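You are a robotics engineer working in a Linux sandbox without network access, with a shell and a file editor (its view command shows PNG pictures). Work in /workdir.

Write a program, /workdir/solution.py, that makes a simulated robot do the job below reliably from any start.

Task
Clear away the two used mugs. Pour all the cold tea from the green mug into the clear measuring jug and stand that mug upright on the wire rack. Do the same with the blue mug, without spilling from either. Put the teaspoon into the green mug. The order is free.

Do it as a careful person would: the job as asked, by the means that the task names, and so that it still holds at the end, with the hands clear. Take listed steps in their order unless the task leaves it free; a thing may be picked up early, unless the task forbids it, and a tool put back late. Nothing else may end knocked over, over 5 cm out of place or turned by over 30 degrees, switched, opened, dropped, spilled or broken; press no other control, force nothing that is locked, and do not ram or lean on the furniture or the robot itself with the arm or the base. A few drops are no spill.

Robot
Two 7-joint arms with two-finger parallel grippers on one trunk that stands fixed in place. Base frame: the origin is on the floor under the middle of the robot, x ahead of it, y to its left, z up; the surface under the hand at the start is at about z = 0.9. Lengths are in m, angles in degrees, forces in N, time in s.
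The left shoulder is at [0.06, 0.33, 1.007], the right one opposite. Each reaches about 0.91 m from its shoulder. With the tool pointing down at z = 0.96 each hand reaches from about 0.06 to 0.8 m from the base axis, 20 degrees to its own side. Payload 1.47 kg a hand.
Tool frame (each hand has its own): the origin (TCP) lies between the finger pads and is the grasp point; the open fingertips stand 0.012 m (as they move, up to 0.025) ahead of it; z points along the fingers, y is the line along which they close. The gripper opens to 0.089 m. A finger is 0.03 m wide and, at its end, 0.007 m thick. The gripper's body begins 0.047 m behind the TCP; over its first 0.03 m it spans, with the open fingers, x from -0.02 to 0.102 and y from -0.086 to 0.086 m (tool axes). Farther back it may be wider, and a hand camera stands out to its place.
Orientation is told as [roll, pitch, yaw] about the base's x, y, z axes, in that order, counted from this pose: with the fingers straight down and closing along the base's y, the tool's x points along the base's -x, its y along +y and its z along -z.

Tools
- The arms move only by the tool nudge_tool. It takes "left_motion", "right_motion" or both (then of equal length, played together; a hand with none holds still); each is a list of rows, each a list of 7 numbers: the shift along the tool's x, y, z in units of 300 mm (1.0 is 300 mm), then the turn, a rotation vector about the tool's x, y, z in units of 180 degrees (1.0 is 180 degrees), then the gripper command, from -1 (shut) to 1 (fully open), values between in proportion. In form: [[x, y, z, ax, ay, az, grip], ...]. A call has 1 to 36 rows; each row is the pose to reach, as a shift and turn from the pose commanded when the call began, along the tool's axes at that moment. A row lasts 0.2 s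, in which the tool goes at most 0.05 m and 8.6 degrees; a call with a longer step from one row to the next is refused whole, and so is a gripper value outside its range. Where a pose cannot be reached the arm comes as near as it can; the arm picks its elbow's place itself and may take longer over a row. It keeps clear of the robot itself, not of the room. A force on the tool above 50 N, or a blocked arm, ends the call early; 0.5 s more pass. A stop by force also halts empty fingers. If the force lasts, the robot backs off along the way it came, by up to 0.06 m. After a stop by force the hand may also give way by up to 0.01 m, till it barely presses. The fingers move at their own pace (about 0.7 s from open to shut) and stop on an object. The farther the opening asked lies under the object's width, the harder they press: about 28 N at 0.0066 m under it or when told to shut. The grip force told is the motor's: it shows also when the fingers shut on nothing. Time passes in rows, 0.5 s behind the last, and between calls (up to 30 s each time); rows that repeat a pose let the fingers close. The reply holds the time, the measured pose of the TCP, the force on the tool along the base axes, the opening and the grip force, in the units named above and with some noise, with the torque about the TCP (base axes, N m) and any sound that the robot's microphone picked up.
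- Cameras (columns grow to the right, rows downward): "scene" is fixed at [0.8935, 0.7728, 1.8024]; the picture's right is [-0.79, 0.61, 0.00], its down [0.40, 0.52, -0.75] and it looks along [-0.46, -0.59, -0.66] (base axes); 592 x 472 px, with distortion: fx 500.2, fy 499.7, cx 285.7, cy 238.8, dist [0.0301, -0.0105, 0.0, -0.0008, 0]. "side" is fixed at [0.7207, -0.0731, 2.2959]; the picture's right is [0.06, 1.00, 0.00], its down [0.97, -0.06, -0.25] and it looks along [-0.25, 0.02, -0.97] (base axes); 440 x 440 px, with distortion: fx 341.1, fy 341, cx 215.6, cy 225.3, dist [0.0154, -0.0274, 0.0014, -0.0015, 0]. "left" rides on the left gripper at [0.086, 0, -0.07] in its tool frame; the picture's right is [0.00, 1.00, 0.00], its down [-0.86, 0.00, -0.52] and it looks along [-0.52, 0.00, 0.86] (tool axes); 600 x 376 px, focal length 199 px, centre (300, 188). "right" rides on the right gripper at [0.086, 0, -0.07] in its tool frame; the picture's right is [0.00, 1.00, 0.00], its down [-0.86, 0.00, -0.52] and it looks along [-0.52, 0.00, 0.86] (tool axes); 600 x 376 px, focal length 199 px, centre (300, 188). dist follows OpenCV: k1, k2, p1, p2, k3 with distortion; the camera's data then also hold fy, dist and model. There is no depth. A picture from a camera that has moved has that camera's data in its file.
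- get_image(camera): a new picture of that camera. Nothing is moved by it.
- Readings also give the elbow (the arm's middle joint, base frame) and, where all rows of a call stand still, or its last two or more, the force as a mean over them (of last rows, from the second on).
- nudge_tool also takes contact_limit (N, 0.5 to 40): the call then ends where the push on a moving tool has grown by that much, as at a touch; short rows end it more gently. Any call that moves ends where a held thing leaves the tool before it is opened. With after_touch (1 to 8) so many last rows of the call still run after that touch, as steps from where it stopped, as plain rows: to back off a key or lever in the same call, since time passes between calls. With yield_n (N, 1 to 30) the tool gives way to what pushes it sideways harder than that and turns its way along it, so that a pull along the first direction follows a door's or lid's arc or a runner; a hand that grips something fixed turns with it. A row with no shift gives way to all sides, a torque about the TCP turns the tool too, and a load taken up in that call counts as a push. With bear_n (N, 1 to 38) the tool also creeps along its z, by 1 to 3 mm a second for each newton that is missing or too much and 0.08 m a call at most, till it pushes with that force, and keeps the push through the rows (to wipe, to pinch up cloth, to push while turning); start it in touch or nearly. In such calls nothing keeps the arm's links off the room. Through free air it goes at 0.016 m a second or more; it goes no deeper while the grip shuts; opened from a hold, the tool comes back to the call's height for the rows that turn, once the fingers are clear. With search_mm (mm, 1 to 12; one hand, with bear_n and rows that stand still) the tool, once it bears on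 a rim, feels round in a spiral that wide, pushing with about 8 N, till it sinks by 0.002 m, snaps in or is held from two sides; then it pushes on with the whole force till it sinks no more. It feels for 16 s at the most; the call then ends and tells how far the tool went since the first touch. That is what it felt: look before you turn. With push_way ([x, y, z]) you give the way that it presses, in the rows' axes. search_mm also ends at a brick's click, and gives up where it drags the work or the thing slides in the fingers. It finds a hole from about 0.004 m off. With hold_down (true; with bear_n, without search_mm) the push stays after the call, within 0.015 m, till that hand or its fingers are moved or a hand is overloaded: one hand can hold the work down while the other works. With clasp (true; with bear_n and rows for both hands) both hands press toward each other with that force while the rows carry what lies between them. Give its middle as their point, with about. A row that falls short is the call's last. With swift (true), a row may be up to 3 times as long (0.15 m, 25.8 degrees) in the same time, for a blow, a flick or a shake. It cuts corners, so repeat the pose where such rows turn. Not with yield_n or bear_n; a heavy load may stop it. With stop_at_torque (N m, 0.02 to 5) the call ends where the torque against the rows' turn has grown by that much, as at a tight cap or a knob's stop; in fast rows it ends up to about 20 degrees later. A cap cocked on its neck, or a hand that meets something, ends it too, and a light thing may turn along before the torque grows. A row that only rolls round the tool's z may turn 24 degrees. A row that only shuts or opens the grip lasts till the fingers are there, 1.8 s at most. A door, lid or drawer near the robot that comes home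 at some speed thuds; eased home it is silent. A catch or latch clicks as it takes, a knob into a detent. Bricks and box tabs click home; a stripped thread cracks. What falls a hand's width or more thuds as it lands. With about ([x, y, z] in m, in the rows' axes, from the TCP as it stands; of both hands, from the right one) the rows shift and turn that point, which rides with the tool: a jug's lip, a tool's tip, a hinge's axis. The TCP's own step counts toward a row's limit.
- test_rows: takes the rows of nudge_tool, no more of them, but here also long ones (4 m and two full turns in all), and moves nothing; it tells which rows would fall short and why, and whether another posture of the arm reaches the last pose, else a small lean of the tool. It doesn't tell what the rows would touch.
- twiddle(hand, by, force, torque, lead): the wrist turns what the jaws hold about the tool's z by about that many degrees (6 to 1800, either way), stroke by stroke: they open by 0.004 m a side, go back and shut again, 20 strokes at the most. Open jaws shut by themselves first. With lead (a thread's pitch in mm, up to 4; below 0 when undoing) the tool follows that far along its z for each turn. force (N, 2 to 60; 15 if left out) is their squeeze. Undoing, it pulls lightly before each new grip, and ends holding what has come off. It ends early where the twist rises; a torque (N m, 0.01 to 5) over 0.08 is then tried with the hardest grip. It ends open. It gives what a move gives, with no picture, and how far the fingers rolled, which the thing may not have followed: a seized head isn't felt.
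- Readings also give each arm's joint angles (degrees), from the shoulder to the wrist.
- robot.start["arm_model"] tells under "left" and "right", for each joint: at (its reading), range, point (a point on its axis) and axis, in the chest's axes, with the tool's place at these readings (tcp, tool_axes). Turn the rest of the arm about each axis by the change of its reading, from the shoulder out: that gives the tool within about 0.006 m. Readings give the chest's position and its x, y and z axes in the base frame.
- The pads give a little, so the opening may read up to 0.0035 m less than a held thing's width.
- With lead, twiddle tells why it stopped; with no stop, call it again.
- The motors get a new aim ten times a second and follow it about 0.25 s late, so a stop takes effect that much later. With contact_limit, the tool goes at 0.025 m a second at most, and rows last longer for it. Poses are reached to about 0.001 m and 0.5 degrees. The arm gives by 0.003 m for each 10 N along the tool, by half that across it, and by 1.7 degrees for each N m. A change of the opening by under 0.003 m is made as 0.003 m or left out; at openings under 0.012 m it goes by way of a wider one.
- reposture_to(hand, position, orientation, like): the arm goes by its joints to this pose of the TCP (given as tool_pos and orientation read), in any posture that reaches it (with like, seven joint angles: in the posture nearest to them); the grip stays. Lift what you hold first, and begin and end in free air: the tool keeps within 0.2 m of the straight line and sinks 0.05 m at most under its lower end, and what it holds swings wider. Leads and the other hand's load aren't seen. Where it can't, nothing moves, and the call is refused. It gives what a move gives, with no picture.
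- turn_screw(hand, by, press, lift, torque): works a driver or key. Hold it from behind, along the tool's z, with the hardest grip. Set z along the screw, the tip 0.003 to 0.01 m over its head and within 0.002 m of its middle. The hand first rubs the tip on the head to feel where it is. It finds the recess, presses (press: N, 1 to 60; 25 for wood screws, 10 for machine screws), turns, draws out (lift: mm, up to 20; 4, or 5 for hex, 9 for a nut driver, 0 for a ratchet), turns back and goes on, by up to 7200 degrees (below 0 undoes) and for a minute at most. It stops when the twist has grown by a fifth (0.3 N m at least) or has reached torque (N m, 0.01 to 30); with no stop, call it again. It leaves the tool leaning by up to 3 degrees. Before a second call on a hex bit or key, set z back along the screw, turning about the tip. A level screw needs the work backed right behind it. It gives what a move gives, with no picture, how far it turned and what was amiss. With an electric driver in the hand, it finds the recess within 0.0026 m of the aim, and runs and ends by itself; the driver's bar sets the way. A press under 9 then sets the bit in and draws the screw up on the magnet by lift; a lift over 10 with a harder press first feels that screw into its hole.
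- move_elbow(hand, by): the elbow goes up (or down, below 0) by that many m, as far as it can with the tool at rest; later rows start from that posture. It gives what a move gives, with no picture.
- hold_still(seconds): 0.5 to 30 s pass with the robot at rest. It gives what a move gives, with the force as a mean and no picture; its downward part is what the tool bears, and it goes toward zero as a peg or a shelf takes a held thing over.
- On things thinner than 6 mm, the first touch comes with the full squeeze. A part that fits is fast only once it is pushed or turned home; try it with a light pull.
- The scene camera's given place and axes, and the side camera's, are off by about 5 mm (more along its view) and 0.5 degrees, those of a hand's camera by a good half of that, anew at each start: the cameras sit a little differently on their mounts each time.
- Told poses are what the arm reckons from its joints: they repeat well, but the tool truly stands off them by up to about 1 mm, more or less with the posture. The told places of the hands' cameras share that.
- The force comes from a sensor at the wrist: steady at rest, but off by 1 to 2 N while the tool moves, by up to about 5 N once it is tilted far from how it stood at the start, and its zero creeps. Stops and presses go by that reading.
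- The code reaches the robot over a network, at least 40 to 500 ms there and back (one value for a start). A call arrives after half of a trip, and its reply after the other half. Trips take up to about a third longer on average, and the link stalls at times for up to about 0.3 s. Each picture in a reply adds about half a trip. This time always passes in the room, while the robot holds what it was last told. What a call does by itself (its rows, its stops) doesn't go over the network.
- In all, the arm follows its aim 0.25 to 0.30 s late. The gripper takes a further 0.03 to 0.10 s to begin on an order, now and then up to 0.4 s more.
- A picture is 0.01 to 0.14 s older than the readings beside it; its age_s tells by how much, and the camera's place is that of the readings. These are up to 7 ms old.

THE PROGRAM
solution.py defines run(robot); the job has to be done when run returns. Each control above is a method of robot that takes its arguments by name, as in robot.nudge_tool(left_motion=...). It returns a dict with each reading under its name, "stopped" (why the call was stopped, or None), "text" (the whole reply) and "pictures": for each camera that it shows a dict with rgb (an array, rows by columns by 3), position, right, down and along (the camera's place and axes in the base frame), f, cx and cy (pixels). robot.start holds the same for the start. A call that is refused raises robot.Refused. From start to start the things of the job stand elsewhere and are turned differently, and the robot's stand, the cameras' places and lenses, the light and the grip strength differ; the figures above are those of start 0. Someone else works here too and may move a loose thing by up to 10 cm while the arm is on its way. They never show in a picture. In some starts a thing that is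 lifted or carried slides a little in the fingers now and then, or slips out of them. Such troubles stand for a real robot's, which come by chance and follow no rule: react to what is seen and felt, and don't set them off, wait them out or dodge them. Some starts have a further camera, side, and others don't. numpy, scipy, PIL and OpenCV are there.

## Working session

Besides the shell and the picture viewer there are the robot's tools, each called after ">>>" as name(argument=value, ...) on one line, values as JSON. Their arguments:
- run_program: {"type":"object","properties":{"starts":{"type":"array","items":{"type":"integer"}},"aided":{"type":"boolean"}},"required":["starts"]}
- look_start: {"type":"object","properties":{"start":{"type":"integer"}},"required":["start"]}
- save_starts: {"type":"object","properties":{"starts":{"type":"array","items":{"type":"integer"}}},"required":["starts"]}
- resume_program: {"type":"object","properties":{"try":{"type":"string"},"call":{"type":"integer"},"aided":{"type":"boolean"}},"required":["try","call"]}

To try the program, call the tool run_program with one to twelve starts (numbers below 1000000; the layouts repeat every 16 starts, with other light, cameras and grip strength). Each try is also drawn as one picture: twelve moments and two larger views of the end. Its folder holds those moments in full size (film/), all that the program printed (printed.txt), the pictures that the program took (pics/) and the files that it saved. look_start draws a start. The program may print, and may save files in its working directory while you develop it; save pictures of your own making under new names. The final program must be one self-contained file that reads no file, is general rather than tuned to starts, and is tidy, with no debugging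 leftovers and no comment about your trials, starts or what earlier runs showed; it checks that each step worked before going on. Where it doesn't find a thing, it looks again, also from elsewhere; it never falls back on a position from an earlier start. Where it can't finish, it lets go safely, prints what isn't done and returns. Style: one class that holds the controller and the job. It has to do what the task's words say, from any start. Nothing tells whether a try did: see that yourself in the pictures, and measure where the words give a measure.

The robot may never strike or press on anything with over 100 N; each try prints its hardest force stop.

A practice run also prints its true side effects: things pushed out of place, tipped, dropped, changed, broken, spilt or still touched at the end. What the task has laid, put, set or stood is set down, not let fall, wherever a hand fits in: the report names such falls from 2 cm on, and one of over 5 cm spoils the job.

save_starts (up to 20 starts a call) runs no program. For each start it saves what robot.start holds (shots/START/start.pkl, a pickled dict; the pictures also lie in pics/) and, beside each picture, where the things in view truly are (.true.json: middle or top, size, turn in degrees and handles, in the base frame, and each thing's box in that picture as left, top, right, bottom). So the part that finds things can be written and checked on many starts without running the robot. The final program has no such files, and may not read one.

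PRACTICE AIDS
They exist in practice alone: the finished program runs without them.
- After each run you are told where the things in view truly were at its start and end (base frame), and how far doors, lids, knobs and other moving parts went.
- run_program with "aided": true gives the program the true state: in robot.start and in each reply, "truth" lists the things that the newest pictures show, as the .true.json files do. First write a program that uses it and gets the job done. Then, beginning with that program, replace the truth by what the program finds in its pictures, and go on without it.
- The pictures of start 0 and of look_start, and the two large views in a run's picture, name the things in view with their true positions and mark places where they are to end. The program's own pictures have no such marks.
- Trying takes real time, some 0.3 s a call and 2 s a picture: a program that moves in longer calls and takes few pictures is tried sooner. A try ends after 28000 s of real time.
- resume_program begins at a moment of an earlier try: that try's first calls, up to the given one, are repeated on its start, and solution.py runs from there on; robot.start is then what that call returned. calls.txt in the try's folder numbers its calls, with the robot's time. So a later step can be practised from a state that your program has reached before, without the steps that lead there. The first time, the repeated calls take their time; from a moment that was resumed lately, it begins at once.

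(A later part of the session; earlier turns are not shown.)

View /workdir/runs/011_start0/film.png

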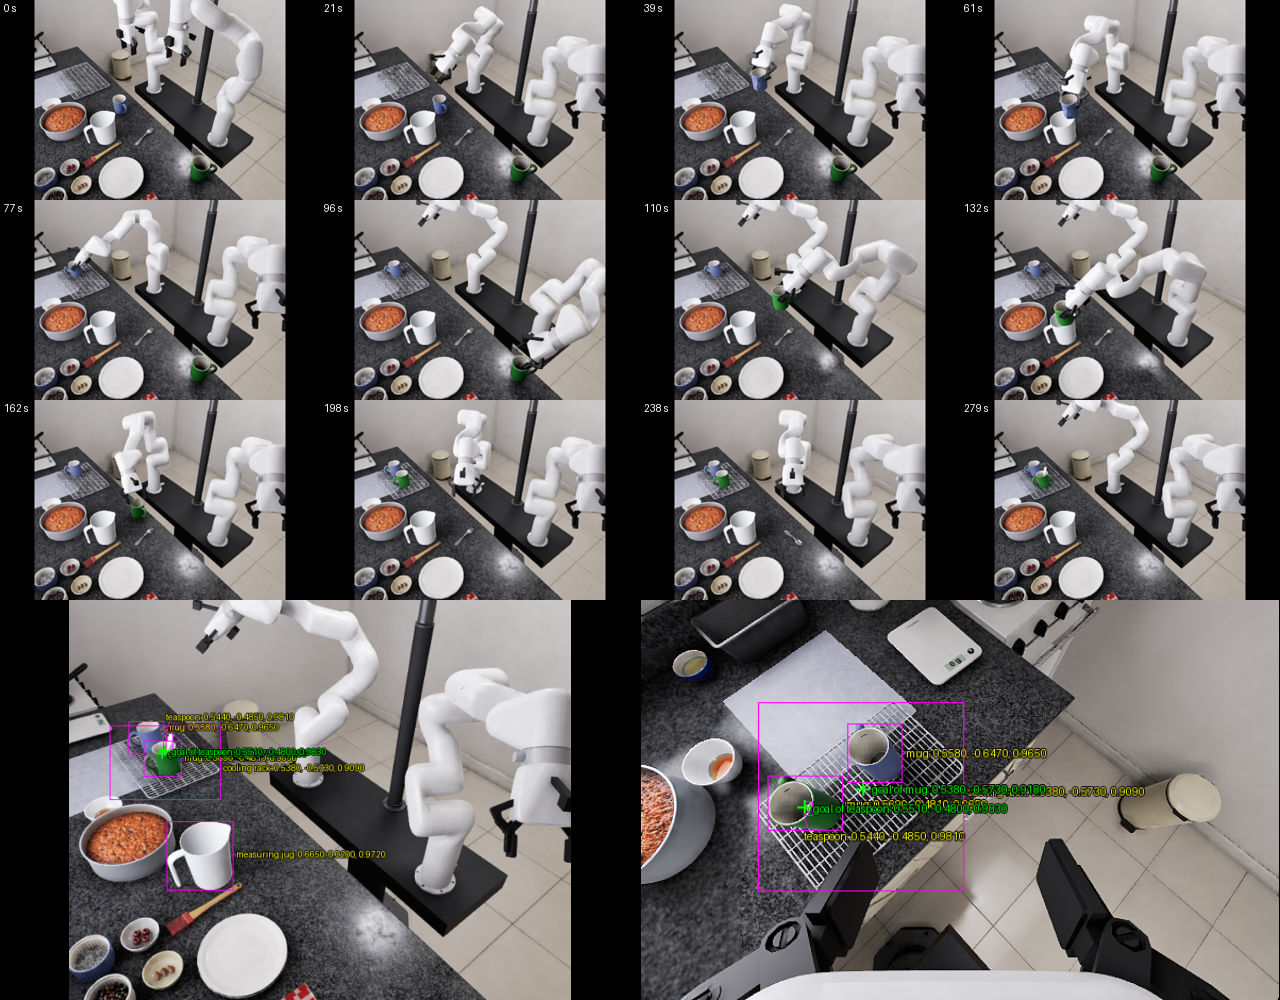

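```bash
cd /workdir && cut -c1-210 runs/011_start7/log.txt | grep -n "" | sed -n '/stow_spoon/,$p' | head -150
```

```text
156:82   shot 28 right hover_over<locate_mug<stow_spoon 
157:       find_mug [0.5092, [0.5126, -0.3083, 0.995]]
158:       find_mug [0.8241, [0.5226, -0.3123, 1.013]]
159:       fit_rim [[0.5214, -0.3121, 1.013], 0.0388, 0.9306]
160:       find_handle 306.0
161:       edges_inside 0.0558
162:83 148.9 right travel<views<locate_spoon [0.3986, -0.0397, 1.239] q [23, -35, 16, 122, -2, 48, 16] F [-0.9, -0.2, 0.0] w 0.0888  
163:84   shot 29 right views<locate_spoon<stow_spoon 
164:       find_spoon [0.7641, [0.467, 0.053, 0.906], 150.0]
165:85 151.5 right travel<peer<locate_spoon [0.4235, 0.0117, 1.1499] q [35, -26, 7, 132, 7, 28, -5] F [-1.0, 0.2, 0.0] w 0.0888  
166:86   shot 30 right peer<locate_spoon<stow_spoon 
167:       find_spoon [0.784, [0.466, 0.054, 0.906], 150.0]
168:       find_spoon [0.8135, [0.467, 0.053, 0.906], 148.0]
169:87 156.8 right park<make_way<choose [0.2812, -0.6204, 1.2613] q [-16, -53, -19, 126, -26, 62, 13] F [0.0, 0.0, -0.2] w 0.0888  
170:88   test every row is in reach
171:89 161.3 left travel<pick_spoon<turn_spoon [0.4625, 0.0547, 0.9934] q [31, 3, 3, 109, 0, 68, 2] F [0.0, -0.2, 0.1] w 0.0888  
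172:90   shot 31 left pick_spoon<turn_spoon<stow_spoon 
173:       find_spoon [0.7105, [0.47, 0.05, 0.906], 144.0]
174:       find_spoon [0.7422, [0.47, 0.05, 0.906], 146.0]
175:91 164.2 left pick_spoon<turn_spoon<stow_spoon [0.4672, 0.0517, 0.9431] q [31, 6, 4, 114, 0, 60, 1] F [0.1, -0.2, 0.0] w 0.0297  
176:92 167.4 left feel<pick_spoon<turn_spoon [0.4678, 0.0513, 0.925] q [31, 7, 4, 116, -1, 57, 1] F [0.1, -0.3, 0.5] w 0.0297 stopped in row 13 (left hand): TOUCH 
177:93 168.6 left pick_spoon<turn_spoon<stow_spoon [0.4676, 0.0511, 0.9262] q [31, 7, 4, 116, -1, 57, 1] F [0.2, -0.2, -0.2] w 0.0297  
178:94 169.6 left set_fingers<pick_spoon<turn_spoon [0.4676, 0.0511, 0.9261] q [31, 7, 4, 116, -1, 57, 1] F [0.0, -0.2, -0.2] w 0.0085  
179:95 170.8 left pick_spoon<turn_spoon<stow_spoon [0.4675, 0.0512, 0.9441] q [31, 6, 4, 114, 0, 60, 1] F [0.3, -0.2, -0.4] w 0.0085  
180:96 172.8 left turn_spoon<stow_spoon [0.479, 0.0933, 0.9438] q [26, 4, 3, 117, 0, 60, -39] F [0.4, -0.1, 0.1] w 0.0 stopped in row 7 (left hand): the held thing left the tool 
181:PRINT Trying again: the teaspoon slipped out of the left hand
182:97 173.8 left set_fingers<let_go<recover [0.4787, 0.0932, 0.9435] q [26, 4, 3, 116, 0, 60, -39] F [0.2, -0.1, -0.1] w 0.014  
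183:98 175.6 left let_go<recover [0.4786, 0.0938, 1.0998] q [26, 1, 4, 94, 0, 85, -39] F [0.2, -0.3, -0.3] w 0.014  
184:99 179.8 left park<make_way<travel [0.2789, 0.6192, 1.2603] q [-24, -52, -16, 127, -19, 59, 8] F [-1.4, -1.0, -1.5] w 0.0888  
185:100 182.8 right travel<hover_over<locate_mug [0.522, -0.3114, 1.1512] q [12, -34, -9, 137, -11, 32, 8] F [-0.8, -0.1, 0.5] w 0.0888  
186:101   shot 32 right hover_over<locate_mug<stow_spoon 
187:       find_mug [0.5078, [0.5194, -0.3081, 0.995]]
188:       find_mug [0.7918, [0.5214, -0.3121, 1.013]]
189:       fit_rim [[0.5216, -0.3121, 1.013], 0.0388, 0.9722]
190:       find_handle 306.0
191:       edges_inside 0.0573
192:102 185.6 right travel<views<locate_spoon [0.3983, -0.0405, 1.2391] q [27, -35, 14, 123, -5, 48, 18] F [-0.9, 0.6, 0.2] w 0.0888  
193:103   shot 33 right views<locate_spoon<stow_spoon 
194:       find_spoon [0.7724, [0.479, 0.071, 0.906], 126.0]
195:104 188.1 right travel<peer<locate_spoon [0.4357, 0.03, 1.1505] q [38, -22, 5, 129, 4, 27, -3] F [-0.4, 0.5, 0.1] w 0.0888  
196:105   shot 34 right peer<locate_spoon<stow_spoon 
197:       find_spoon [0.7869, [0.478, 0.072, 0.906], 126.0]
198:       find_spoon [0.8203, [0.478, 0.071, 0.906], 124.0]
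199:106   test every row is in reach
200:107 192.4 right travel<pick_spoon<stow_spoon [0.4796, 0.0678, 0.9985] q [51, 25, -30, 90, 56, 86, -116] F [0.0, 0.2, 0.0] w 0.0888  
201:108   shot 35 right pick_spoon<stow_spoon 
202:       find_spoon [0.8124, [0.477, 0.07, 0.906], 126.0]
203:       find_spoon [0.8637, [0.477, 0.071, 0.906], 124.0]
204:109 195.2 right pick_spoon<stow_spoon [0.4793, 0.067, 0.9457] q [52, 28, -31, 94, 59, 82, -122] F [-0.3, 0.3, -0.2] w 0.0297  
205:110 198.2 right feel<pick_spoon<stow_spoon [0.4796, 0.0678, 0.9281] q [52, 29, -30, 95, 60, 80, -123] F [-0.4, 0.3, 0.1] w 0.0297 stopped in row 12 (right hand): TOUCH 
206:111 199.4 right pick_spoon<stow_spoon [0.4796, 0.0679, 0.9294] q [52, 29, -30, 95, 60, 80, -123] F [-0.1, 0.0, -0.4] w 0.0297  
207:112 200.4 right set_fingers<pick_spoon<stow_spoon [0.4795, 0.0679, 0.9294] q [52, 29, -30, 96, 60, 80, -123] F [-0.3, 0.2, -0.2] w 0.0  
208:PRINT Trying again: the grip on the teaspoon failed
209:113 201.4 right set_fingers<let_go<recover [0.4795, 0.0679, 0.9295] q [52, 29, -30, 96, 60, 80, -123] F [-0.4, 0.2, -0.2] w 0.014  
210:114 203.2 right let_go<recover [0.4787, 0.0679, 1.0993] q [50, 22, -32, 79, 55, 95, -106] F [-0.3, 0.1, -0.1] w 0.014  
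211:115 207.4 right travel<hover_over<locate_mug [0.522, -0.3113, 1.1492] q [1, -33, 1, 138, 2, 30, -1] F [-0.7, 0.1, -0.1] w 0.0888  
212:116   shot 36 right hover_over<locate_mug<stow_spoon 
213:       find_mug [0.5059, [0.5196, -0.3061, 0.995]]
214:       find_mug [0.7927, [0.5236, -0.3121, 1.013]]
215:       fit_rim [[0.5214, -0.3123, 1.013], 0.0388, 0.9583]
216:       find_handle 306.0
217:       edges_inside 0.0566
218:117 210.1 right travel<views<locate_spoon [0.4, -0.0405, 1.241] q [14, -37, 22, 122, 6, 48, 10] F [-0.8, 0.2, 0.0] w 0.0888  
219:118   shot 37 right views<locate_spoon<stow_spoon 
220:       find_spoon [0.7904, [0.499, -0.007, 0.906], 126.0]
221:119 212.9 right travel<peer<locate_spoon [0.4501, -0.0425, 1.1501] q [23, -29, 12, 134, 13, 30, -9] F [-0.6, 0.5, 0.1] w 0.0888  
222:120   shot 38 right peer<locate_spoon<stow_spoon 
223:       find_spoon [0.7892, [0.498, -0.006, 0.906], 126.0]
224:       find_spoon [0.834, [0.499, -0.007, 0.906], 128.0]
225:121   test every row is in reach
226:122 217.3 right travel<pick_spoon<stow_spoon [0.5024, -0.0098, 0.9982] q [40, 25, -28, 88, 51, 94, -124] F [-0.4, -0.5, -0.4] w 0.0888  
227:123   shot 39 right pick_spoon<stow_spoon 
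228:       find_spoon [0.8073, [0.498, -0.008, 0.906], 126.0]
229:       find_spoon [0.8567, [0.498, -0.008, 0.906], 128.0]
230:124 220.1 right pick_spoon<stow_spoon [0.5005, -0.0118, 0.9461] q [40, 27, -27, 94, 52, 88, -129] F [-0.3, 0.1, -0.6] w 0.0299  
231:125 223.0 right feel<pick_spoon<stow_spoon [0.5003, -0.0109, 0.9284] q [40, 28, -26, 94, 52, 87, -130] F [-0.2, 0.3, 0.3] w 0.0299 stopped in row 12 (right hand): TOUCH 
232:126 224.2 right pick_spoon<stow_spoon [0.5001, -0.0108, 0.9294] q [40, 28, -26, 95, 52, 87, -130] F [-0.5, 0.1, -0.4] w 0.0299  
233:127 225.4 right set_fingers<pick_spoon<stow_spoon [0.5002, -0.0108, 0.9294] q [40, 29, -26, 94, 52, 87, -130] F [-0.2, 0.2, -0.2] w 0.0055  
234:128 226.8 right pick_spoon<stow_spoon [0.5004, -0.011, 0.9469] q [40, 27, -26, 94, 52, 88, -128] F [-0.4, 0.5, -0.6] w 0.0055  
235:129   test every row is in reach
236:130 234.0 right travel<put_spoon_in<stow_spoon [0.5148, -0.3118, 1.1593] q [23, 29, -38, 49, 14, 130, -10] F [-0.4, 0.0, -0.9] w 0.0055  
237:131   shot 40 right put_spoon_in<stow_spoon [('tea', [0.494, -0.312, 1.148], 3.0, 69)]
238:       find_mug [0.3556, [0.5294, -0.3683, 0.995]]
239:       find_mug [0.5188, [0.5254, -0.3123, 1.013]]
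240:       fit_rim [[0.5217, -0.3128, 1.013], 0.0383, 1.0]
241:       find_handle 312.0
242:132 235.6 right put_spoon_in<stow_spoon [0.5204, -0.3126, 1.0995] q [29, 23, -38, 68, 10, 116, -9] F [-0.1, -0.2, -0.4] w 0.0055  
243:133 241.2 right feel<put_spoon_in<stow_spoon [0.5366, -0.3112, 1.0052] q [30, 24, -36, 82, 11, 101, -9] F [-1.5, -0.3, -1.1] w 0.0055  
244:134 242.2 right set_fingers<let_go<put_spoon_in [0.5364, -0.3111, 1.0053] q [30, 24, -36, 82, 11, 101, -9] F [-0.7, 0.3, -0.5] w 0.0189  
245:135 243.8 right let_go<put_spoon_in<stow_spoon [0.5366, -0.3115, 1.1007] q [25, 28, -35, 61, 12, 119, -9] F [-0.3, -0.1, -0.3] w 0.0189  
246:136 246.6 right travel<hover_over<locate_mug [0.522, -0.3125, 1.1498] q [32, -37, -25, 136, -31, 36, 22] F [-0.4, 0.2, -0.4] w 0.0888  
247:137   shot 41 right hover_over<locate_mug<stow_spoon [('tea', [0.516, -0.312, 0.981], 1.0, 56)]
248:       find_mug [0.4877, [0.5177, -0.3088, 0.995]]
249:       find_mug [0.7544, [0.5257, -0.3108, 1.013]]
250:       fit_rim [[0.5254, -0.3106, 1.013], 0.039, 0.875]
251:       find_handle 300.0
252:       edges_inside 0.2956
253:138 250.0 right park [0.2799, -0.6216, 1.2584] q [1, -60, -25, 125, -41, 69, 25] F [-0.2, 0.0, -0.4] w 0.0888  
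254:PRINT Done.
255:shift [[-0.0026, 0.0011, 0.0037], [0.0021, -0.0002, -0.0086]]
```

>>> run_program(starts=[1,2,4,5,6,8,9,11,12,13,14,15], aided=true)

```text
start 1: the program ran to its end; ended at 239 s after 135 calls; force stops 0; side effects: none; picture: runs/012_start1/film.png
truly, at the start (base frame, m): mug middle [0.465, 0.337, 0.947], turned -19.0 degrees; measuring jug middle [0.665, 0.07, 0.972], turned 0.0 degrees; rack top [0.5, -0.35, 0.918], turned -90.0 degrees; mug middle [0.396, -0.066, 0.947], turned 168.0 degrees; teaspoon middle [0.521, 0.078, 0.906], turned 73.0 degrees
truly, at the end (base frame, m): mug middle [0.527, -0.266, 0.965], turned -23.0 degrees; measuring jug middle [0.665, 0.07, 0.972], turned 0.0 degrees; rack top [0.5, -0.35, 0.918], turned -90.0 degrees; mug middle [0.508, -0.425, 0.965], turned -164.0 degrees; teaspoon middle [0.521, 0.078, 0.906], turned 73.0 degrees
truly, parts that move: right cupboard drawer slides from 0 (shut) to 475 (open) mm: 0 at the start, 0 to 0 on the way, 0 at the end; top drawer slides from 0 (shut) to 475 (open) mm: 0 at the start, 0 to 0 on the way, 0 at the end; second drawer slides from 0 (shut) to 475 (open) mm: 0 at the start, 0 to 0 on the way, 0 at the end
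Trying again: neither hand has a way to the teaspoon
Trying again: neither hand has a way to the teaspoon
Trying again: neither hand has a way to the teaspoon
Trying again: neither hand has a way to the teaspoon
Trying again: neither hand has a way to the teaspoon
Trying again: neither hand has a way to the teaspoon
Trying again: neither hand has a way to the teaspoon
Trying again: neither hand has a way to the teaspoon
Trying again: neither hand has a way to the teaspoon
Not done: the teaspoon is not in the green mug

start 2: the program ran to its end; ended at 292 s after 122 calls; force stops 0; side effects: none; picture: runs/012_start2/film.png
truly, at the start (base frame, m): mug middle [0.356, 0.403, 0.947], turned -179.0 degrees; measuring jug middle [0.615, 0.07, 0.972], turned 0.0 degrees; rack top [0.45, -0.35, 0.918], turned -90.0 degrees; mug middle [0.455, -0.044, 0.947], turned 76.0 degrees; teaspoon middle [0.393, 0.13, 0.906], turned -142.0 degrees
truly, at the end (base frame, m): mug middle [0.452, -0.255, 0.965], turned 162.0 degrees; measuring jug middle [0.615, 0.07, 0.972], turned 0.0 degrees; rack top [0.45, -0.35, 0.918], turned -90.0 degrees; mug middle [0.477, -0.413, 0.965], turned 37.0 degrees; teaspoon middle [0.455, -0.266, 0.984], turned 27.0 degrees
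truly, parts that move: right cupboard drawer slides from 0 (shut) to 475 (open) mm: 0 at the start, 0 to 0 on the way, 0 at the end; top drawer slides from 0 (shut) to 475 (open) mm: 0 at the start, 0 to 0 on the way, 0 at the end
Done.

start 4: the program ran to its end; ended at 277 s after 140 calls; force stops 0; side effects: none; picture: runs/012_start4/film.png
truly, at the start (base frame, m): mug middle [0.435, 0.266, 0.947], turned 123.0 degrees; measuring jug middle [0.615, -0.03, 0.972], turned 0.0 degrees; rack top [0.43, -0.429, 0.918], turned -83.0 degrees; mug middle [0.361, -0.067, 0.947], turned 62.0 degrees; teaspoon middle [0.419, 0.106, 0.906], turned 158.0 degrees; cooling rack middle [0.43, -0.429, 0.909], turned -83.0 degrees
truly, at the end (base frame, m): mug middle [0.423, -0.326, 0.965], turned 124.0 degrees; measuring jug middle [0.615, -0.03, 0.972], turned 0.0 degrees; rack top [0.43, -0.429, 0.918], turned -83.0 degrees; mug middle [0.447, -0.513, 0.965], turned -94.0 degrees; teaspoon middle [0.419, -0.345, 0.984], turned 15.0 degrees; cooling rack middle [0.43, -0.429, 0.909], turned -83.0 degrees
truly, parts that move: top drawer slides from 0 (shut) to 475 (open) mm: 0 at the start, 0 to 0 on the way, 0 at the end
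Trying again: the teaspoon slipped out of the right hand
Done.

start 5: the program ran to its end; ended at 314 s after 154 calls; force stops 0; side effects: none; picture: runs/012_start5/film.png
truly, at the start (base frame, m): mug middle [0.393, 0.42, 0.947], turned 174.0 degrees; measuring jug middle [0.665, 0.07, 0.972], turned 0.0 degrees; rack top [0.488, -0.523, 0.918], turned 72.0 degrees; mug middle [0.476, -0.117, 0.947], turned -21.0 degrees; teaspoon middle [0.552, 0.225, 0.906], turned 89.0 degrees
truly, at the end (base frame, m): mug middle [0.516, -0.433, 0.965], turned 159.0 degrees; measuring jug middle [0.665, 0.07, 0.972], turned 0.0 degrees; rack top [0.488, -0.523, 0.918], turned 72.0 degrees; mug middle [0.488, -0.605, 0.965], turned -57.0 degrees; teaspoon middle [0.525, -0.442, 0.981], turned 16.0 degrees; cooling rack middle [0.488, -0.523, 0.909], turned 72.0 degrees
truly, parts that move: right cupboard drawer slides from 0 (shut) to 475 (open) mm: 0 at the start, 0 to 0 on the way, 0 at the end; kitchen scale tare button slides from 0 (shut) to 2 (open) mm: -0 at the start, -0 to -0 on the way, -0 at the end; top drawer slides from 0 (shut) to 475 (open) mm: 0 at the start, 0 to 0 on the way, 0 at the end
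Done.

start 6: the program ran to its end; ended at 257 s after 142 calls; force stops 0; side effects: none; picture: runs/012_start6/film.png
truly, at the start (base frame, m): mug middle [0.403, 0.468, 0.947], turned 28.0 degrees; measuring jug middle [0.615, 0.02, 0.972], turned 0.0 degrees; rack top [0.449, -0.604, 0.918], turned 67.0 degrees; mug middle [0.414, -0.12, 0.947], turned -86.0 degrees; teaspoon middle [0.361, -0.002, 0.906], turned -157.0 degrees
truly, at the end (base frame, m): mug middle [0.484, -0.514, 0.965], turned 129.0 degrees; measuring jug middle [0.615, 0.02, 0.972], turned 0.0 degrees; rack top [0.449, -0.604, 0.918], turned 67.0 degrees; mug middle [0.42, -0.666, 0.965], turned 148.0 degrees; teaspoon middle [0.486, -0.528, 0.982], turned -16.0 degrees; cooling rack middle [0.449, -0.604, 0.909], turned 67.0 degrees
truly, parts that move: right cupboard drawer slides from 0 (shut) to 475 (open) mm: 0 at the start, 0 to 0 on the way, 0 at the end; kitchen scale tare button slides from 0 (shut) to 2 (open) mm: -0 at the start, -0 to -0 on the way, -0 at the end; top drawer slides from 0 (shut) to 475 (open) mm: 0 at the start, 0 to 0 on the way, 0 at the end; left middle cupboard door turns from 0 (shut) to 108 (open) degrees: 0 at the start, 0 to 0 on the way, 0 at the end
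Done.

start 8: the program ran to its end; ended at 203 s after 106 calls; force stops 0; side effects: none; picture: runs/012_start8/film.png
truly, at the start (base frame, m): mug middle [0.375, 0.392, 0.947], turned -14.0 degrees; measuring jug middle [0.615, 0.02, 0.972], turned 0.0 degrees; rack top [0.451, -0.435, 0.918], turned 87.0 degrees; mug middle [0.467, -0.143, 0.947], turned 36.0 degrees; teaspoon middle [0.392, 0.035, 0.906], turned -13.0 degrees; cooling rack middle [0.451, -0.435, 0.909], turned 87.0 degrees
truly, at the end (base frame, m): mug middle [0.482, -0.354, 0.965], turned -45.0 degrees; measuring jug middle [0.615, 0.02, 0.972], turned 0.0 degrees; rack top [0.451, -0.435, 0.918], turned 87.0 degrees; mug middle [0.451, -0.521, 0.965], turned -98.0 degrees; teaspoon middle [0.461, -0.342, 0.981], turned -11.0 degrees; cooling rack middle [0.451, -0.435, 0.909], turned 87.0 degrees
truly, parts that move: right cupboard drawer slides from 0 (shut) to 475 (open) mm: 0 at the start, 0 to 0 on the way, 0 at the end; top drawer slides from 0 (shut) to 475 (open) mm: 0 at the start, 0 to 0 on the way, 0 at the end
Done.

start 9: the program ran to its end; ended at 277 s after 134 calls; force stops 0; side effects: none; picture: runs/012_start9/film.png
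truly, at the start (base frame, m): mug middle [0.384, 0.348, 0.947], turned 147.0 degrees; measuring jug middle [0.615, 0.02, 0.972], turned 0.0 degrees; rack top [0.426, -0.505, 0.918], turned 97.0 degrees; mug middle [0.453, -0.063, 0.947], turned 76.0 degrees; teaspoon middle [0.335, 0.183, 0.906], turned -99.0 degrees
truly, at the end (base frame, m): mug middle [0.418, -0.363, 0.965], turned 130.0 degrees; measuring jug middle [0.615, 0.02, 0.972], turned 0.0 degrees; rack top [0.426, -0.505, 0.918], turned 97.0 degrees; mug middle [0.462, -0.576, 0.965], turned -1.0 degrees; teaspoon middle [0.421, -0.377, 0.981], turned -17.0 degrees; cooling rack middle [0.426, -0.505, 0.909], turned 97.0 degrees
truly, parts that move: right cupboard drawer slides from 0 (shut) to 475 (open) mm: 0 at the start, 0 to 0 on the way, 0 at the end; top drawer slides from 0 (shut) to 475 (open) mm: 0 at the start, 0 to 0 on the way, 0 at the end; second drawer slides from 0 (shut) to 475 (open) mm: 0 at the start, 0 to 0 on the way, 0 at the end
Trying again: the grip on the teaspoon failed
Done.

start 11: the program ran to its end; ended at 201 s after 97 calls; force stops 0; side effects: none; picture: runs/012_start11/film.png
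truly, at the start (base frame, m): mug middle [0.4, 0.15, 0.947], turned 9.0 degrees; measuring jug middle [0.665, 0.02, 0.972], turned 0.0 degrees; rack top [0.546, -0.569, 0.918], turned 85.0 degrees; mug middle [0.469, -0.179, 0.947], turned 103.0 degrees; teaspoon middle [0.457, 0.003, 0.906], turned 49.0 degrees
truly, at the end (base frame, m): mug middle [0.58, -0.484, 0.965], turned -39.0 degrees; measuring jug middle [0.665, 0.02, 0.972], turned 0.0 degrees; rack top [0.546, -0.569, 0.918], turned 85.0 degrees; mug middle [0.567, -0.639, 0.965], turned -7.0 degrees; teaspoon middle [0.554, -0.481, 0.984], turned 35.0 degrees; cooling rack middle [0.546, -0.569, 0.909], turned 85.0 degrees
truly, parts that move: right cupboard drawer slides from 0 (shut) to 475 (open) mm: 0 at the start, 0 to 0 on the way, 0 at the end; kitchen scale tare button slides from 0 (shut) to 2 (open) mm: -0 at the start, -0 to -0 on the way, -0 at the end; top drawer slides from 0 (shut) to 475 (open) mm: 0 at the start, 0 to 0 on the way, 0 at the end; left middle cupboard door turns from 0 (shut) to 108 (open) degrees: 0 at the start, 0 to 0 on the way, 0 at the end
Done.

start 12: the program ran to its end; ended at 201 s after 106 calls; force stops 0; side effects: none; picture: runs/012_start12/film.png
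truly, at the start (base frame, m): mug middle [0.423, 0.437, 0.947], turned 3.0 degrees; measuring jug middle [0.665, 0.02, 0.972], turned 0.0 degrees; rack top [0.476, -0.412, 0.918], turned 90.0 degrees; mug middle [0.493, -0.073, 0.947], turned 77.0 degrees; teaspoon middle [0.495, 0.142, 0.906], turned 49.0 degrees
truly, at the end (base frame, m): mug middle [0.505, -0.329, 0.965], turned -30.0 degrees; measuring jug middle [0.665, 0.02, 0.972], turned 0.0 degrees; rack top [0.476, -0.412, 0.918], turned 90.0 degrees; mug middle [0.495, -0.468, 0.965], turned 39.0 degrees; teaspoon middle [0.476, -0.325, 0.984], turned 14.0 degrees; cooling rack middle [0.476, -0.412, 0.909], turned 90.0 degrees
truly, parts that move: right cupboard drawer slides from 0 (shut) to 475 (open) mm: 0 at the start, 0 to 0 on the way, 0 at the end; top drawer slides from 0 (shut) to 475 (open) mm: 0 at the start, 0 to 0 on the way, 0 at the end
Done.

start 13: the program ran to its end; ended at 193 s after 106 calls; force stops 0; side effects: none; picture: runs/012_start13/film.png
truly, at the start (base frame, m): mug middle [0.413, 0.301, 0.947], turned 76.0 degrees; measuring jug middle [0.615, 0.02, 0.972], turned 0.0 degrees; rack top [0.45, -0.4, 0.918], turned -90.0 degrees; mug middle [0.414, -0.084, 0.947], turned 11.0 degrees; teaspoon middle [0.381, 0.065, 0.906], turned 54.0 degrees; cooling rack middle [0.45, -0.4, 0.909], turned -90.0 degrees
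truly, at the end (base frame, m): mug middle [0.472, -0.322, 0.965], turned -60.0 degrees; measuring jug middle [0.615, 0.02, 0.972], turned 0.0 degrees; rack top [0.45, -0.4, 0.918], turned -90.0 degrees; mug middle [0.475, -0.479, 0.965], turned -39.0 degrees; teaspoon middle [0.449, -0.31, 0.984], turned 2.0 degrees; cooling rack middle [0.45, -0.4, 0.909], turned -90.0 degrees
truly, parts that move: right cupboard drawer slides from 0 (shut) to 475 (open) mm: 0 at the start, 0 to 0 on the way, 0 at the end; top drawer slides from 0 (shut) to 475 (open) mm: 0 at the start, 0 to 0 on the way, 0 at the end
Done.

start 14: the program ran to its end; ended at 258 s after 140 calls; force stops 0; side effects: none; picture: runs/012_start14/film.png
truly, at the start (base frame, m): mug middle [0.448, 0.179, 0.947], turned 162.0 degrees; measuring jug middle [0.665, 0.02, 0.972], turned 0.0 degrees; rack top [0.451, -0.49, 0.918], turned -88.0 degrees; mug middle [0.476, -0.117, 0.947], turned 101.0 degrees; teaspoon middle [0.427, 0.04, 0.906], turned -139.0 degrees
truly, at the end (base frame, m): mug middle [0.459, -0.386, 0.965], turned 99.0 degrees; measuring jug middle [0.665, 0.02, 0.972], turned 0.0 degrees; rack top [0.451, -0.49, 0.918], turned -88.0 degrees; mug middle [0.484, -0.556, 0.965], turned 26.0 degrees; teaspoon middle [0.454, -0.406, 0.982], turned 19.0 degrees; cooling rack middle [0.451, -0.49, 0.909], turned -88.0 degrees
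truly, parts that move: right cupboard drawer slides from 0 (shut) to 475 (open) mm: 0 at the start, 0 to 0 on the way, 0 at the end; top drawer slides from 0 (shut) to 475 (open) mm: 0 at the start, 0 to 0 on the way, 0 at the end; left middle cupboard door turns from 0 (shut) to 108 (open) degrees: 0 at the start, 0 to 0 on the way, 0 at the end
Trying again: the teaspoon slipped out of the right hand
Done.

start 15: the program ran to its end; ended at 625 s after 306 calls; force stops 0; side effects: none; picture: runs/012_start15/film.png
truly, at the start (base frame, m): mug middle [0.417, 0.409, 0.947], turned -155.0 degrees; measuring jug middle [0.665, 0.02, 0.972], turned 0.0 degrees; rack top [0.452, -0.583, 0.918], turned -90.0 degrees; mug middle [0.441, -0.104, 0.947], turned 59.0 degrees; teaspoon middle [0.415, 0.131, 0.906], turned -163.0 degrees
truly, at the end (base frame, m): mug middle [0.473, -0.511, 0.965], turned -59.0 degrees; measuring jug middle [0.665, 0.02, 0.972], turned 0.0 degrees; rack top [0.452, -0.583, 0.918], turned -90.0 degrees; mug middle [0.474, -0.67, 0.965], turned -54.0 degrees; teaspoon middle [0.481, 0.189, 0.906], turned 96.0 degrees; cooling rack middle [0.452, -0.583, 0.909], turned -90.0 degrees
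truly, parts that move: right cupboard drawer slides from 0 (shut) to 475 (open) mm: 0 at the start, 0 to 0 on the way, 0 at the end; kitchen scale tare button slides from 0 (shut) to 2 (open) mm: -0 at the start, -0 to -0 on the way, -0 at the end; top drawer slides from 0 (shut) to 475 (open) mm: 0 at the start, 0 to 0 on the way, 0 at the end
Trying again: the grip on the teaspoon failed
Trying again: the green mug is not where it was seen
Trying again: the green mug is not where it was seen
Trying again: the green mug is not where it was seen
Trying again: the green mug is not where it was seen
Trying again: the green mug is not where it was seen
Trying again: the green mug is not where it was seen
Trying again: the green mug is not where it was seen
Trying again: the green mug is not where it was seen
Not done: the teaspoon is not in the green mug
```

```bash
cd /workdir && cut -c1-200 runs/012_start15/log.txt | sed -n '/stow_spoon/,$p' | grep -v "fit_rim\|find_handle" | head -110
```

```text
100   shot 34 right hover_over<locate_mug<stow_spoon 
       find_mug [0.4919, [0.4582, -0.5, 0.995]]
       find_mug [0.7905, [0.4662, -0.496, 1.013]]
       edges_inside 0.0489
101 184.4 right travel<views<locate_spoon [0.4015, -0.0399, 1.2398] q [-3, -42, 32, 121, 21, 51, -1] F [0.0, 0.9, 0.9] w 0.0883  
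102   shot 35 right views<locate_spoon<stow_spoon 
       find_spoon [0.7009, [0.415, 0.129, 0.906], 192.0]
103 187.3 right travel<peer<locate_spoon [0.3778, 0.0818, 1.15] q [12, -27, 35, 128, 32, 32, -23] F [-0.1, 1.1, 1.0] w 0.0883  
104   shot 36 right peer<locate_spoon<stow_spoon 
       find_spoon [0.7802, [0.414, 0.128, 0.906], 198.0]
       find_spoon [0.8325, [0.415, 0.129, 0.906], 196.0]
105 193.1 right park<make_way<choose [0.2804, -0.6207, 1.2607] q [-36, -50, -11, 127, -8, 57, 0] F [0.3, 0.4, -0.5] w 0.0883  
106   test every row is in reach
107 197.3 left travel<pick_spoon<turn_spoon [0.4122, 0.1273, 0.9949] q [-27, -22, 50, 126, 18, 70, 31] F [-0.2, 0.0, 0.3] w 0.0887  
108   shot 37 left pick_spoon<turn_spoon<stow_spoon 
       find_spoon [0.6148, [0.414, 0.13, 0.906], 198.0]
       find_spoon [0.6316, [0.415, 0.131, 0.906], 198.0]
109 200.3 left pick_spoon<turn_spoon<stow_spoon [0.4125, 0.131, 0.9429] q [-28, -18, 53, 132, 17, 60, 34] F [-0.1, -0.1, 0.3] w 0.0296  
110 203.3 left feel<pick_spoon<turn_spoon [0.4122, 0.1302, 0.9255] q [-28, -17, 55, 134, 16, 57, 34] F [-0.2, 0.3, 0.8] w 0.0296 stopped in row 12 (left hand): TOUCH 
111 204.6 left pick_spoon<turn_spoon<stow_spoon [0.4122, 0.13, 0.9268] q [-28, -17, 55, 134, 16, 57, 34] F [0.0, 0.1, 0.0] w 0.0296  
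112 205.9 left set_fingers<pick_spoon<turn_spoon [0.4125, 0.1302, 0.9269] q [-28, -17, 55, 134, 16, 57, 35] F [0.0, 0.2, 0.2] w 0.0076  
113 207.2 left pick_spoon<turn_spoon<stow_spoon [0.4122, 0.1304, 0.9446] q [-27, -19, 53, 132, 17, 60, 34] F [0.0, -0.1, -0.2] w 0.0076  
114 211.8 left turn_spoon<stow_spoon [0.4396, 0.1509, 0.943] q [-12, -10, 36, 130, 7, 58, -69] F [0.2, -0.1, 0.0] w 0.0076  
115 214.4 left feel<lay_spoon<turn_spoon [0.4397, 0.151, 0.9265] q [-12, -8, 36, 131, 6, 56, -68] F [0.0, 0.3, 0.5] w 0.0076 stopped in row 8 (left hand): TOUCH 
116 215.5 left set_fingers<let_go<lay_spoon [0.4397, 0.151, 0.9265] q [-12, -8, 36, 131, 6, 56, -68] F [0.0, 0.3, 0.1] w 0.0213  
117 217.4 left let_go<lay_spoon<turn_spoon [0.4396, 0.1516, 1.1] q [-11, -13, 32, 107, 7, 85, -69] F [-0.1, 0.3, 0.0] w 0.0213  
118 222.1 left park<make_way<travel [0.2821, 0.6204, 1.2597] q [-61, -48, 1, 127, 14, 58, -17] F [-0.9, -1.3, 0.9] w 0.0887  
119 226.7 right travel<peer<locate_spoon [0.4015, 0.1015, 1.15] q [8, -20, 39, 122, 26, 30, -19] F [0.1, 1.2, 1.0] w 0.0883  
120   shot 38 right peer<locate_spoon<stow_spoon 
       find_spoon [0.7771, [0.4405, 0.149, 0.906], 90.0]
       find_spoon [0.7976, [0.4395, 0.149, 0.906], 92.0]
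121   test every row is in reach
122 230.4 right travel<pick_spoon<stow_spoon [0.4395, 0.1456, 0.9985] q [18, 10, 27, 114, 51, 36, -85] F [0.1, 1.3, 1.1] w 0.0883  
123   shot 39 right pick_spoon<stow_spoon 
       find_spoon [0.7902, [0.4405, 0.148, 0.906], 90.0]
       find_spoon [0.8304, [0.4395, 0.149, 0.906], 92.0]
124 233.8 right pick_spoon<stow_spoon [0.4396, 0.1445, 0.9456] q [18, 15, 29, 116, 56, 30, -93] F [0.1, 1.5, 1.2] w 0.0304  
125 236.9 right feel<pick_spoon<stow_spoon [0.4403, 0.1447, 0.9276] q [18, 17, 29, 117, 58, 28, -96] F [0.1, 1.5, 1.6] w 0.0304 stopped in row 12 (right hand): TOUCH 
126 238.2 right pick_spoon<stow_spoon [0.4403, 0.1446, 0.9287] q [18, 17, 29, 117, 58, 28, -96] F [0.1, 1.4, 1.1] w 0.0304  
127 239.5 right set_fingers<pick_spoon<stow_spoon [0.4404, 0.1446, 0.9287] q [18, 17, 29, 117, 58, 28, -96] F [0.2, 1.5, 1.0] w 0.0  
PRINT Trying again: the grip on the teaspoon failed
128 240.6 right set_fingers<let_go<recover [0.4404, 0.1446, 0.9287] q [18, 17, 29, 117, 58, 28, -96] F [0.1, 1.3, 1.2] w 0.0141  
129 242.4 right let_go<recover [0.4406, 0.1441, 1.0998] q [17, 4, 26, 105, 44, 48, -73] F [0.1, 1.6, 1.2] w 0.0141  
130 246.6 right travel<hover_over<locate_mug [0.4641, -0.4956, 1.1506] q [-42, -40, 16, 140, 22, 35, -16] F [0.4, 1.0, -0.2] w 0.0887  
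131   shot 40 right hover_over<locate_mug<stow_spoon 
       find_mug [0.4923, [0.4585, -0.4998, 0.995]]
       find_mug [0.8122, [0.4665, -0.4958, 1.013]]
       edges_inside 0.0475
132 250.3 right travel<views<locate_spoon [0.3993, -0.0392, 1.2398] q [-16, -49, 37, 120, 36, 56, -11] F [0.2, 1.0, 0.5] w 0.0887  
133   shot 41 right views<locate_spoon<stow_spoon 
       find_spoon [0.7323, [0.477, 0.193, 0.906], 96.0]
134 253.8 right travel<peer<locate_spoon [0.4379, 0.1464, 1.1504] q [-28, -17, 73, 111, 33, 32, -22] F [-0.6, 1.5, 0.4] w 0.0887  
135   shot 42 right peer<locate_spoon<stow_spoon 
       find_spoon [0.7687, [0.476, 0.192, 0.906], 96.0]
       find_spoon [0.7989, [0.476, 0.192, 0.906], 94.0]
136   test every row is in reach
137 257.6 right travel<pick_spoon<stow_spoon [0.4773, 0.1877, 0.9984] q [-12, 40, 68, 103, -3, 29, -51] F [0.2, 1.7, 1.2] w 0.0887  
138   shot 43 right pick_spoon<stow_spoon 
       find_spoon [0.7819, [0.477, 0.191, 0.906], 96.0]
       find_spoon [0.828, [0.476, 0.192, 0.906], 94.0]
139 261.2 right pick_spoon<stow_spoon [0.4769, 0.1875, 0.9463] q [-10, 43, 65, 106, -5, 23, -53] F [0.2, 1.4, 1.3] w 0.0296  
140 264.6 right feel<pick_spoon<stow_spoon [0.4765, 0.188, 0.9279] q [-9, 45, 63, 106, -6, 22, -54] F [0.3, 1.4, 1.9] w 0.0296 stopped in row 14 (right hand): TOUCH 
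141 265.9 right pick_spoon<stow_spoon [0.4767, 0.1881, 0.9289] q [-9, 45, 63, 106, -6, 22, -54] F [0.3, 1.5, 1.3] w 0.0296  
142 267.2 right set_fingers<pick_spoon<stow_spoon [0.4766, 0.1881, 0.9289] q [-9, 45, 63, 106, -6, 22, -54] F [0.1, 1.6, 1.3] w 0.0055  
143 268.5 right pick_spoon<stow_spoon [0.4764, 0.188, 0.9462] q [-10, 44, 65, 106, -5, 24, -53] F [0.2, 1.3, 0.9] w 0.0055  
144   test every row is in reach
145 275.4 right travel<put_spoon_in<stow_spoon [0.4564, -0.4966, 1.1602] q [-62, 25, 68, 65, -28, 126, -12] F [0.4, 0.5, 0.1] w 0.0055  
146   shot 44 right put_spoon_in<stow_spoon [('tea', [0.436, -0.499, 1.149], 8.0, 69)]
       find_mug [0.4941, [0.45, -0.4438, 0.995]]
       find_mug [0.4742, [0.46, -0.4398, 1.013]]
PRINT Trying again: the green mug is not where it was seen
147 282.6 right travel<lay_spoon<put_back [0.4749, 0.1877, 0.9516] q [-95, -33, 127, 99, 82, 59, -99] F [0.3, 1.5, 0.9] w 0.0055  
148 285.2 right feel<lay_spoon<put_back [0.4763, 0.1881, 0.9303] q [-96, -36, 128, 100, 84, 58, -102] F [0.3, 1.4, 1.0] w 0.0055  
149 286.3 right set_fingers<let_go<lay_spoon [0.4764, 0.1882, 0.9304] q [-96, -36, 128, 100, 84, 58, -102] F [0.2, 1.4, 1.2] w 0.0188  
150 288.2 right let_go<lay_spoon<put_back [0.4763, 0.1883, 1.0998] q [-94, -26, 121, 87, 68, 67, -82] F [0.3, 1.5, 0.9] w 0.0188  
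151 289.9 right park<make_way<travel [0.4761, 0.1883, 1.22] q [-102, -29, 120, 65, 66, 82, -68] F [0.2, 1.3, 0.9] w 0.0887  
152 293.4 right park<make_way<travel [0.2801, -0.6206, 1.2596] q [-33, -50, -12, 127, -11, 57, 2] F [0.7, 0.6, -0.3] w 0.0887  
153 295.7 right travel<hover_over<locate_mug [0.4643, -0.4951, 1.1502] q [-18, -39, -3, 141, -5, 32, 3] F [0.4, 0.7, 0.1] w 0.0887  
154   shot 45 right hover_over<locate_mug<stow_spoon 
       find_mug [0.5, [0.458, -0.4998, 0.995]]
       find_mug [0.7813, [0.466, -0.4958, 1.013]]
       edges_inside 0.0409
155 299.4 right travel<views<locate_spoon [0.3995, -0.04, 1.2427] q [11, -38, 24, 122, 9, 49, 8] F [0.3, 1.1, 0.9] w 0.0887  
156   shot 46 right views<locate_spoon<stow_spoon 
       find_spoon [0.7389, [0.477, 0.193, 0.906], 96.0]
157 302.9 right travel<peer<locate_spoon [0.4404, 0.1467, 1.1496] q [17, -5, 34, 112, 6, 27, -4] F [0.4, 1.2, 1.0] w 0.0887  
158   shot 47 right peer<locate_spoon<stow_spoon 
       find_spoon [0.7839, [0.476, 0.192, 0.906], 96.0]
       find_spoon [0.7952, [0.477, 0.191, 0.906], 94.0]
159   test every row is in reach
160 306.7 right travel<pick_spoon<stow_spoon [0.4773, 0.1856, 0.9985] q [14, 23, 34, 101, 37, 36, -77] F [0.4, 1.3, 1.4] w 0.0887  
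161   shot 48 right pick_spoon<stow_spoon 
       find_spoon [0.824, [0.476, 0.192, 0.906], 96.0]
       find_spoon [0.8308, [0.477, 0.191, 0.906], 96.0]
162 309.9 right pick_spoon<stow_spoon [0.4773, 0.1874, 0.9462] q [14, 28, 35, 102, 39, 32, -83] F [0.6, 1.2, 1.2] w 0.0296  
163 313.1 right feel<pick_spoon<stow_spoon [0.4779, 0.1871, 0.9277] q [14, 30, 36, 103, 40, 30, -85] F [0.3, 1.2, 2.0] w 0.0296 stopped in row 13 (right hand): TOUCH 
164 314.4 right pick_spoon<stow_spoon [0.4776, 0.1869, 0.9286] q [14, 30, 36, 103, 40, 29, -86] F [0.4, 1.4, 1.4] w 0.0296  
165 315.7 right set_fingers<pick_spoon<stow_spoon [0.4775, 0.1869, 0.9284] q [14, 30, 36, 103, 40, 29, -86] F [0.3, 1.2, 1.3] w 0.0061  
166 317.0 right pick_spoon<stow_spoon [0.4776, 0.1868, 0.9469] q [14, 28, 36, 102, 39, 32, -83] F [0.2, 1.4, 1.0] w 0.0061  
167   test every row is in reach
168 323.9 right travel<put_spoon_in<stow_spoon [0.4599, -0.4969, 1.1601] q [-18, 15, 2, 65, -11, 121, -28] F [0.5, 0.7, 0.4] w 0.0061  
169   shot 49 right put_spoon_in<stow_spoon [('tea', [0.44, -0.5, 1.147], 9.0, 69)]
       find_mug [0.4729, [0.452, -0.444, 0.995]]
       find_mug [0.4609, [0.462, -0.44, 1.013]]
PRINT Trying again: the green mug is not where it was seen
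170 331.0 right travel<lay_spoon<put_back [0.4812, 0.187, 0.9531] q [14, 28, 36, 102, 38, 32, -82] F [0.4, 1.2, 1.1] w 0.0061  
171 333.7 right feel<lay_spoon<put_back [0.4772, 0.187, 0.9294] q [13, 30, 36, 103, 39, 30, -84] F [0.3, 1.3, 1.2] w 0.0061  
172 334.8 right set_fingers<let_go<lay_spoon [0.4773, 0.187, 0.9294] q [13, 30, 36, 103, 39, 30, -84] F [0.3, 1.5, 1.5] w 0.0199  
173 336.7 right let_go<lay_spoon<put_back [0.4781, 0.186, 1.0989] q [13, 19, 34, 89, 32, 49, -68] F [0.1, 1.4, 1.4] w 0.0199  
174 340.9 right travel<hover_over<locate_mug [0.4635, -0.496, 1.1494] q [-46, -41, 19, 140, 27, 36, -20] F [0.8, 0.6, -0.1] w 0.0887  
```

```bash
cd /workdir && cut -c1-200 runs/012_start1/log.txt | sed -n '/stow_spoon/,$p' | head -40; cat dev/shots.py dev/lib.py
```

```text
82   shot 28 right hover_over<locate_mug<stow_spoon 
       find_mug [0.571, [0.5108, -0.2662, 0.995]]
       find_mug [0.9234, [0.5108, -0.2582, 1.013]]
       fit_rim [[0.5108, -0.259, 1.013], 0.0388, 0.9722]
       find_handle 336.0
       edges_inside 0.0591
83 158.0 right travel<views<locate_spoon [0.3999, -0.0397, 1.2404] q [7, -39, 26, 122, 12, 49, 5] F [0.0, -0.6, 0.2] w 0.089  
84   shot 29 right views<locate_spoon<stow_spoon 
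       find_spoon [0.7587, [0.525, 0.083, 0.906], 72.0]
85 160.9 right travel<peer<locate_spoon [0.4802, 0.0427, 1.1497] q [12, -15, 27, 121, 14, 28, -10] F [0.7, -0.3, -0.1] w 0.089  
86   shot 30 right peer<locate_spoon<stow_spoon 
       find_spoon [0.8098, [0.522, 0.08, 0.906], 72.0]
       find_spoon [0.8114, [0.523, 0.081, 0.906], 74.0]
PRINT Trying again: neither hand has a way to the teaspoon
87 164.3 right travel<hover_over<locate_mug [0.5111, -0.2592, 1.1492] q [-2, -35, 9, 138, 12, 32, -9] F [0.4, -0.7, 0.0] w 0.089  
88   shot 31 right hover_over<locate_mug<stow_spoon 
       find_mug [0.5667, [0.5068, -0.253, 0.995]]
       find_mug [0.9436, [0.5108, -0.259, 1.013]]
       fit_rim [[0.5108, -0.2592, 1.013], 0.0388, 0.9722]
       find_handle 336.0
       edges_inside 0.0569
89 167.1 right travel<views<locate_spoon [0.4005, -0.0395, 1.239] q [5, -39, 28, 122, 14, 49, 4] F [0.2, -0.3, -0.2] w 0.089  
90   shot 32 right views<locate_spoon<stow_spoon 
       find_spoon [0.7624, [0.523, 0.079, 0.906], 72.0]
91 170.4 right travel<peer<locate_spoon [0.4778, 0.0397, 1.1501] q [10, -16, 29, 122, 17, 28, -12] F [0.3, -0.2, -0.6] w 0.089  
92   shot 33 right peer<locate_spoon<stow_spoon 
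       find_spoon [0.811, [0.522, 0.08, 0.906], 72.0]
       find_spoon [0.8094, [0.522, 0.079, 0.906], 72.0]
PRINT Trying again: neither hand has a way to the teaspoon
93 173.7 right travel<hover_over<locate_mug [0.5119, -0.2595, 1.1496] q [-5, -35, 12, 138, 16, 32, -12] F [0.4, -0.3, 0.1] w 0.089  
94   shot 34 right hover_over<locate_mug<stow_spoon 
       find_mug [0.5549, [0.5068, -0.2532, 0.995]]
       find_mug [0.927, [0.5108, -0.2592, 1.013]]
       fit_rim [[0.5112, -0.2592, 1.013], 0.0388, 0.9444]
       find_handle 336.0
       edges_inside 0.0588
95 176.4 right travel<views<locate_spoon [0.3993, -0.0388, 1.2393] q [2, -40, 30, 122, 17, 50, 2] F [0.5, -0.4, -0.1] w 0.089  
96   shot 35 right views<locate_spoon<stow_spoon 
       find_spoon [0.7664, [0.525, 0.083, 0.906], 72.0]
97 179.3 right travel<peer<locate_spoon [0.4811, 0.0434, 1.1502] q [6, -16, 33, 121, 18, 28, -13] F [0.7, -0.2, 0.1] w 0.089  
import sys,glob,pickle,re
from PIL import Image, ImageDraw
R=sys.argv[1]; pat=sys.argv[2] if len(sys.argv)>2 else ''; cols=int(sys.argv[3]) if len(sys.argv)>3 else 4; W=int(sys.argv[4]) if len(sys.argv)>4 else 450
fs=[f for f in sorted(glob.glob(R+'/shot_*.pkl')) if re.search(pat,f.split('/')[-1])]
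H=W*376//600
im=Image.new('RGB',(W*cols,H*((len(fs)+cols-1)//cols)))
for j,f in enumerate(fs):
    p=Image.fromarray(list(pickle.load(open(f,'rb'))['pictures'].values())[0]['rgb'])
    p.thumbnail((W,H)); ImageDraw.Draw(p).text((3,3),f.split('/')[-1][5:-4],fill=(255,255,0)); im.paste(p,((j%cols)*W,(j//cols)*H))
im.save('dev/t.png')
import glob,pickle,numpy as np,cv2,re
ns={}
exec(''.join(open('/workdir/src/'+f).read() for f in ('a_head.py','b_vision.py','c_plan.py','d_job.py')),ns)
globals().update(ns)
def load(f):
    p=pickle.load(open(f,'rb')); h=list(p['pictures'])[0]; pic=p['pictures'][h]
    axes=Rotation.from_euler('xyz',p[h+'_orientation'],degrees=True).as_matrix()@FINGERS_DOWN
    g=p.get('gains'); g=white_balance(pic['rgb']) if g is None else g
    sh=p.get('shift'); sh=np.zeros(3) if sh is None else axes@sh
    return p,h,make_view(pic,g,sh),np.array(p[h+'_tool_pos']),axes
def runs(*pats): return sorted(sum([glob.glob('/workdir/runs/'+a) for a in pats],[]),key=lambda s:(int(s.split('start')[1]),s))
```

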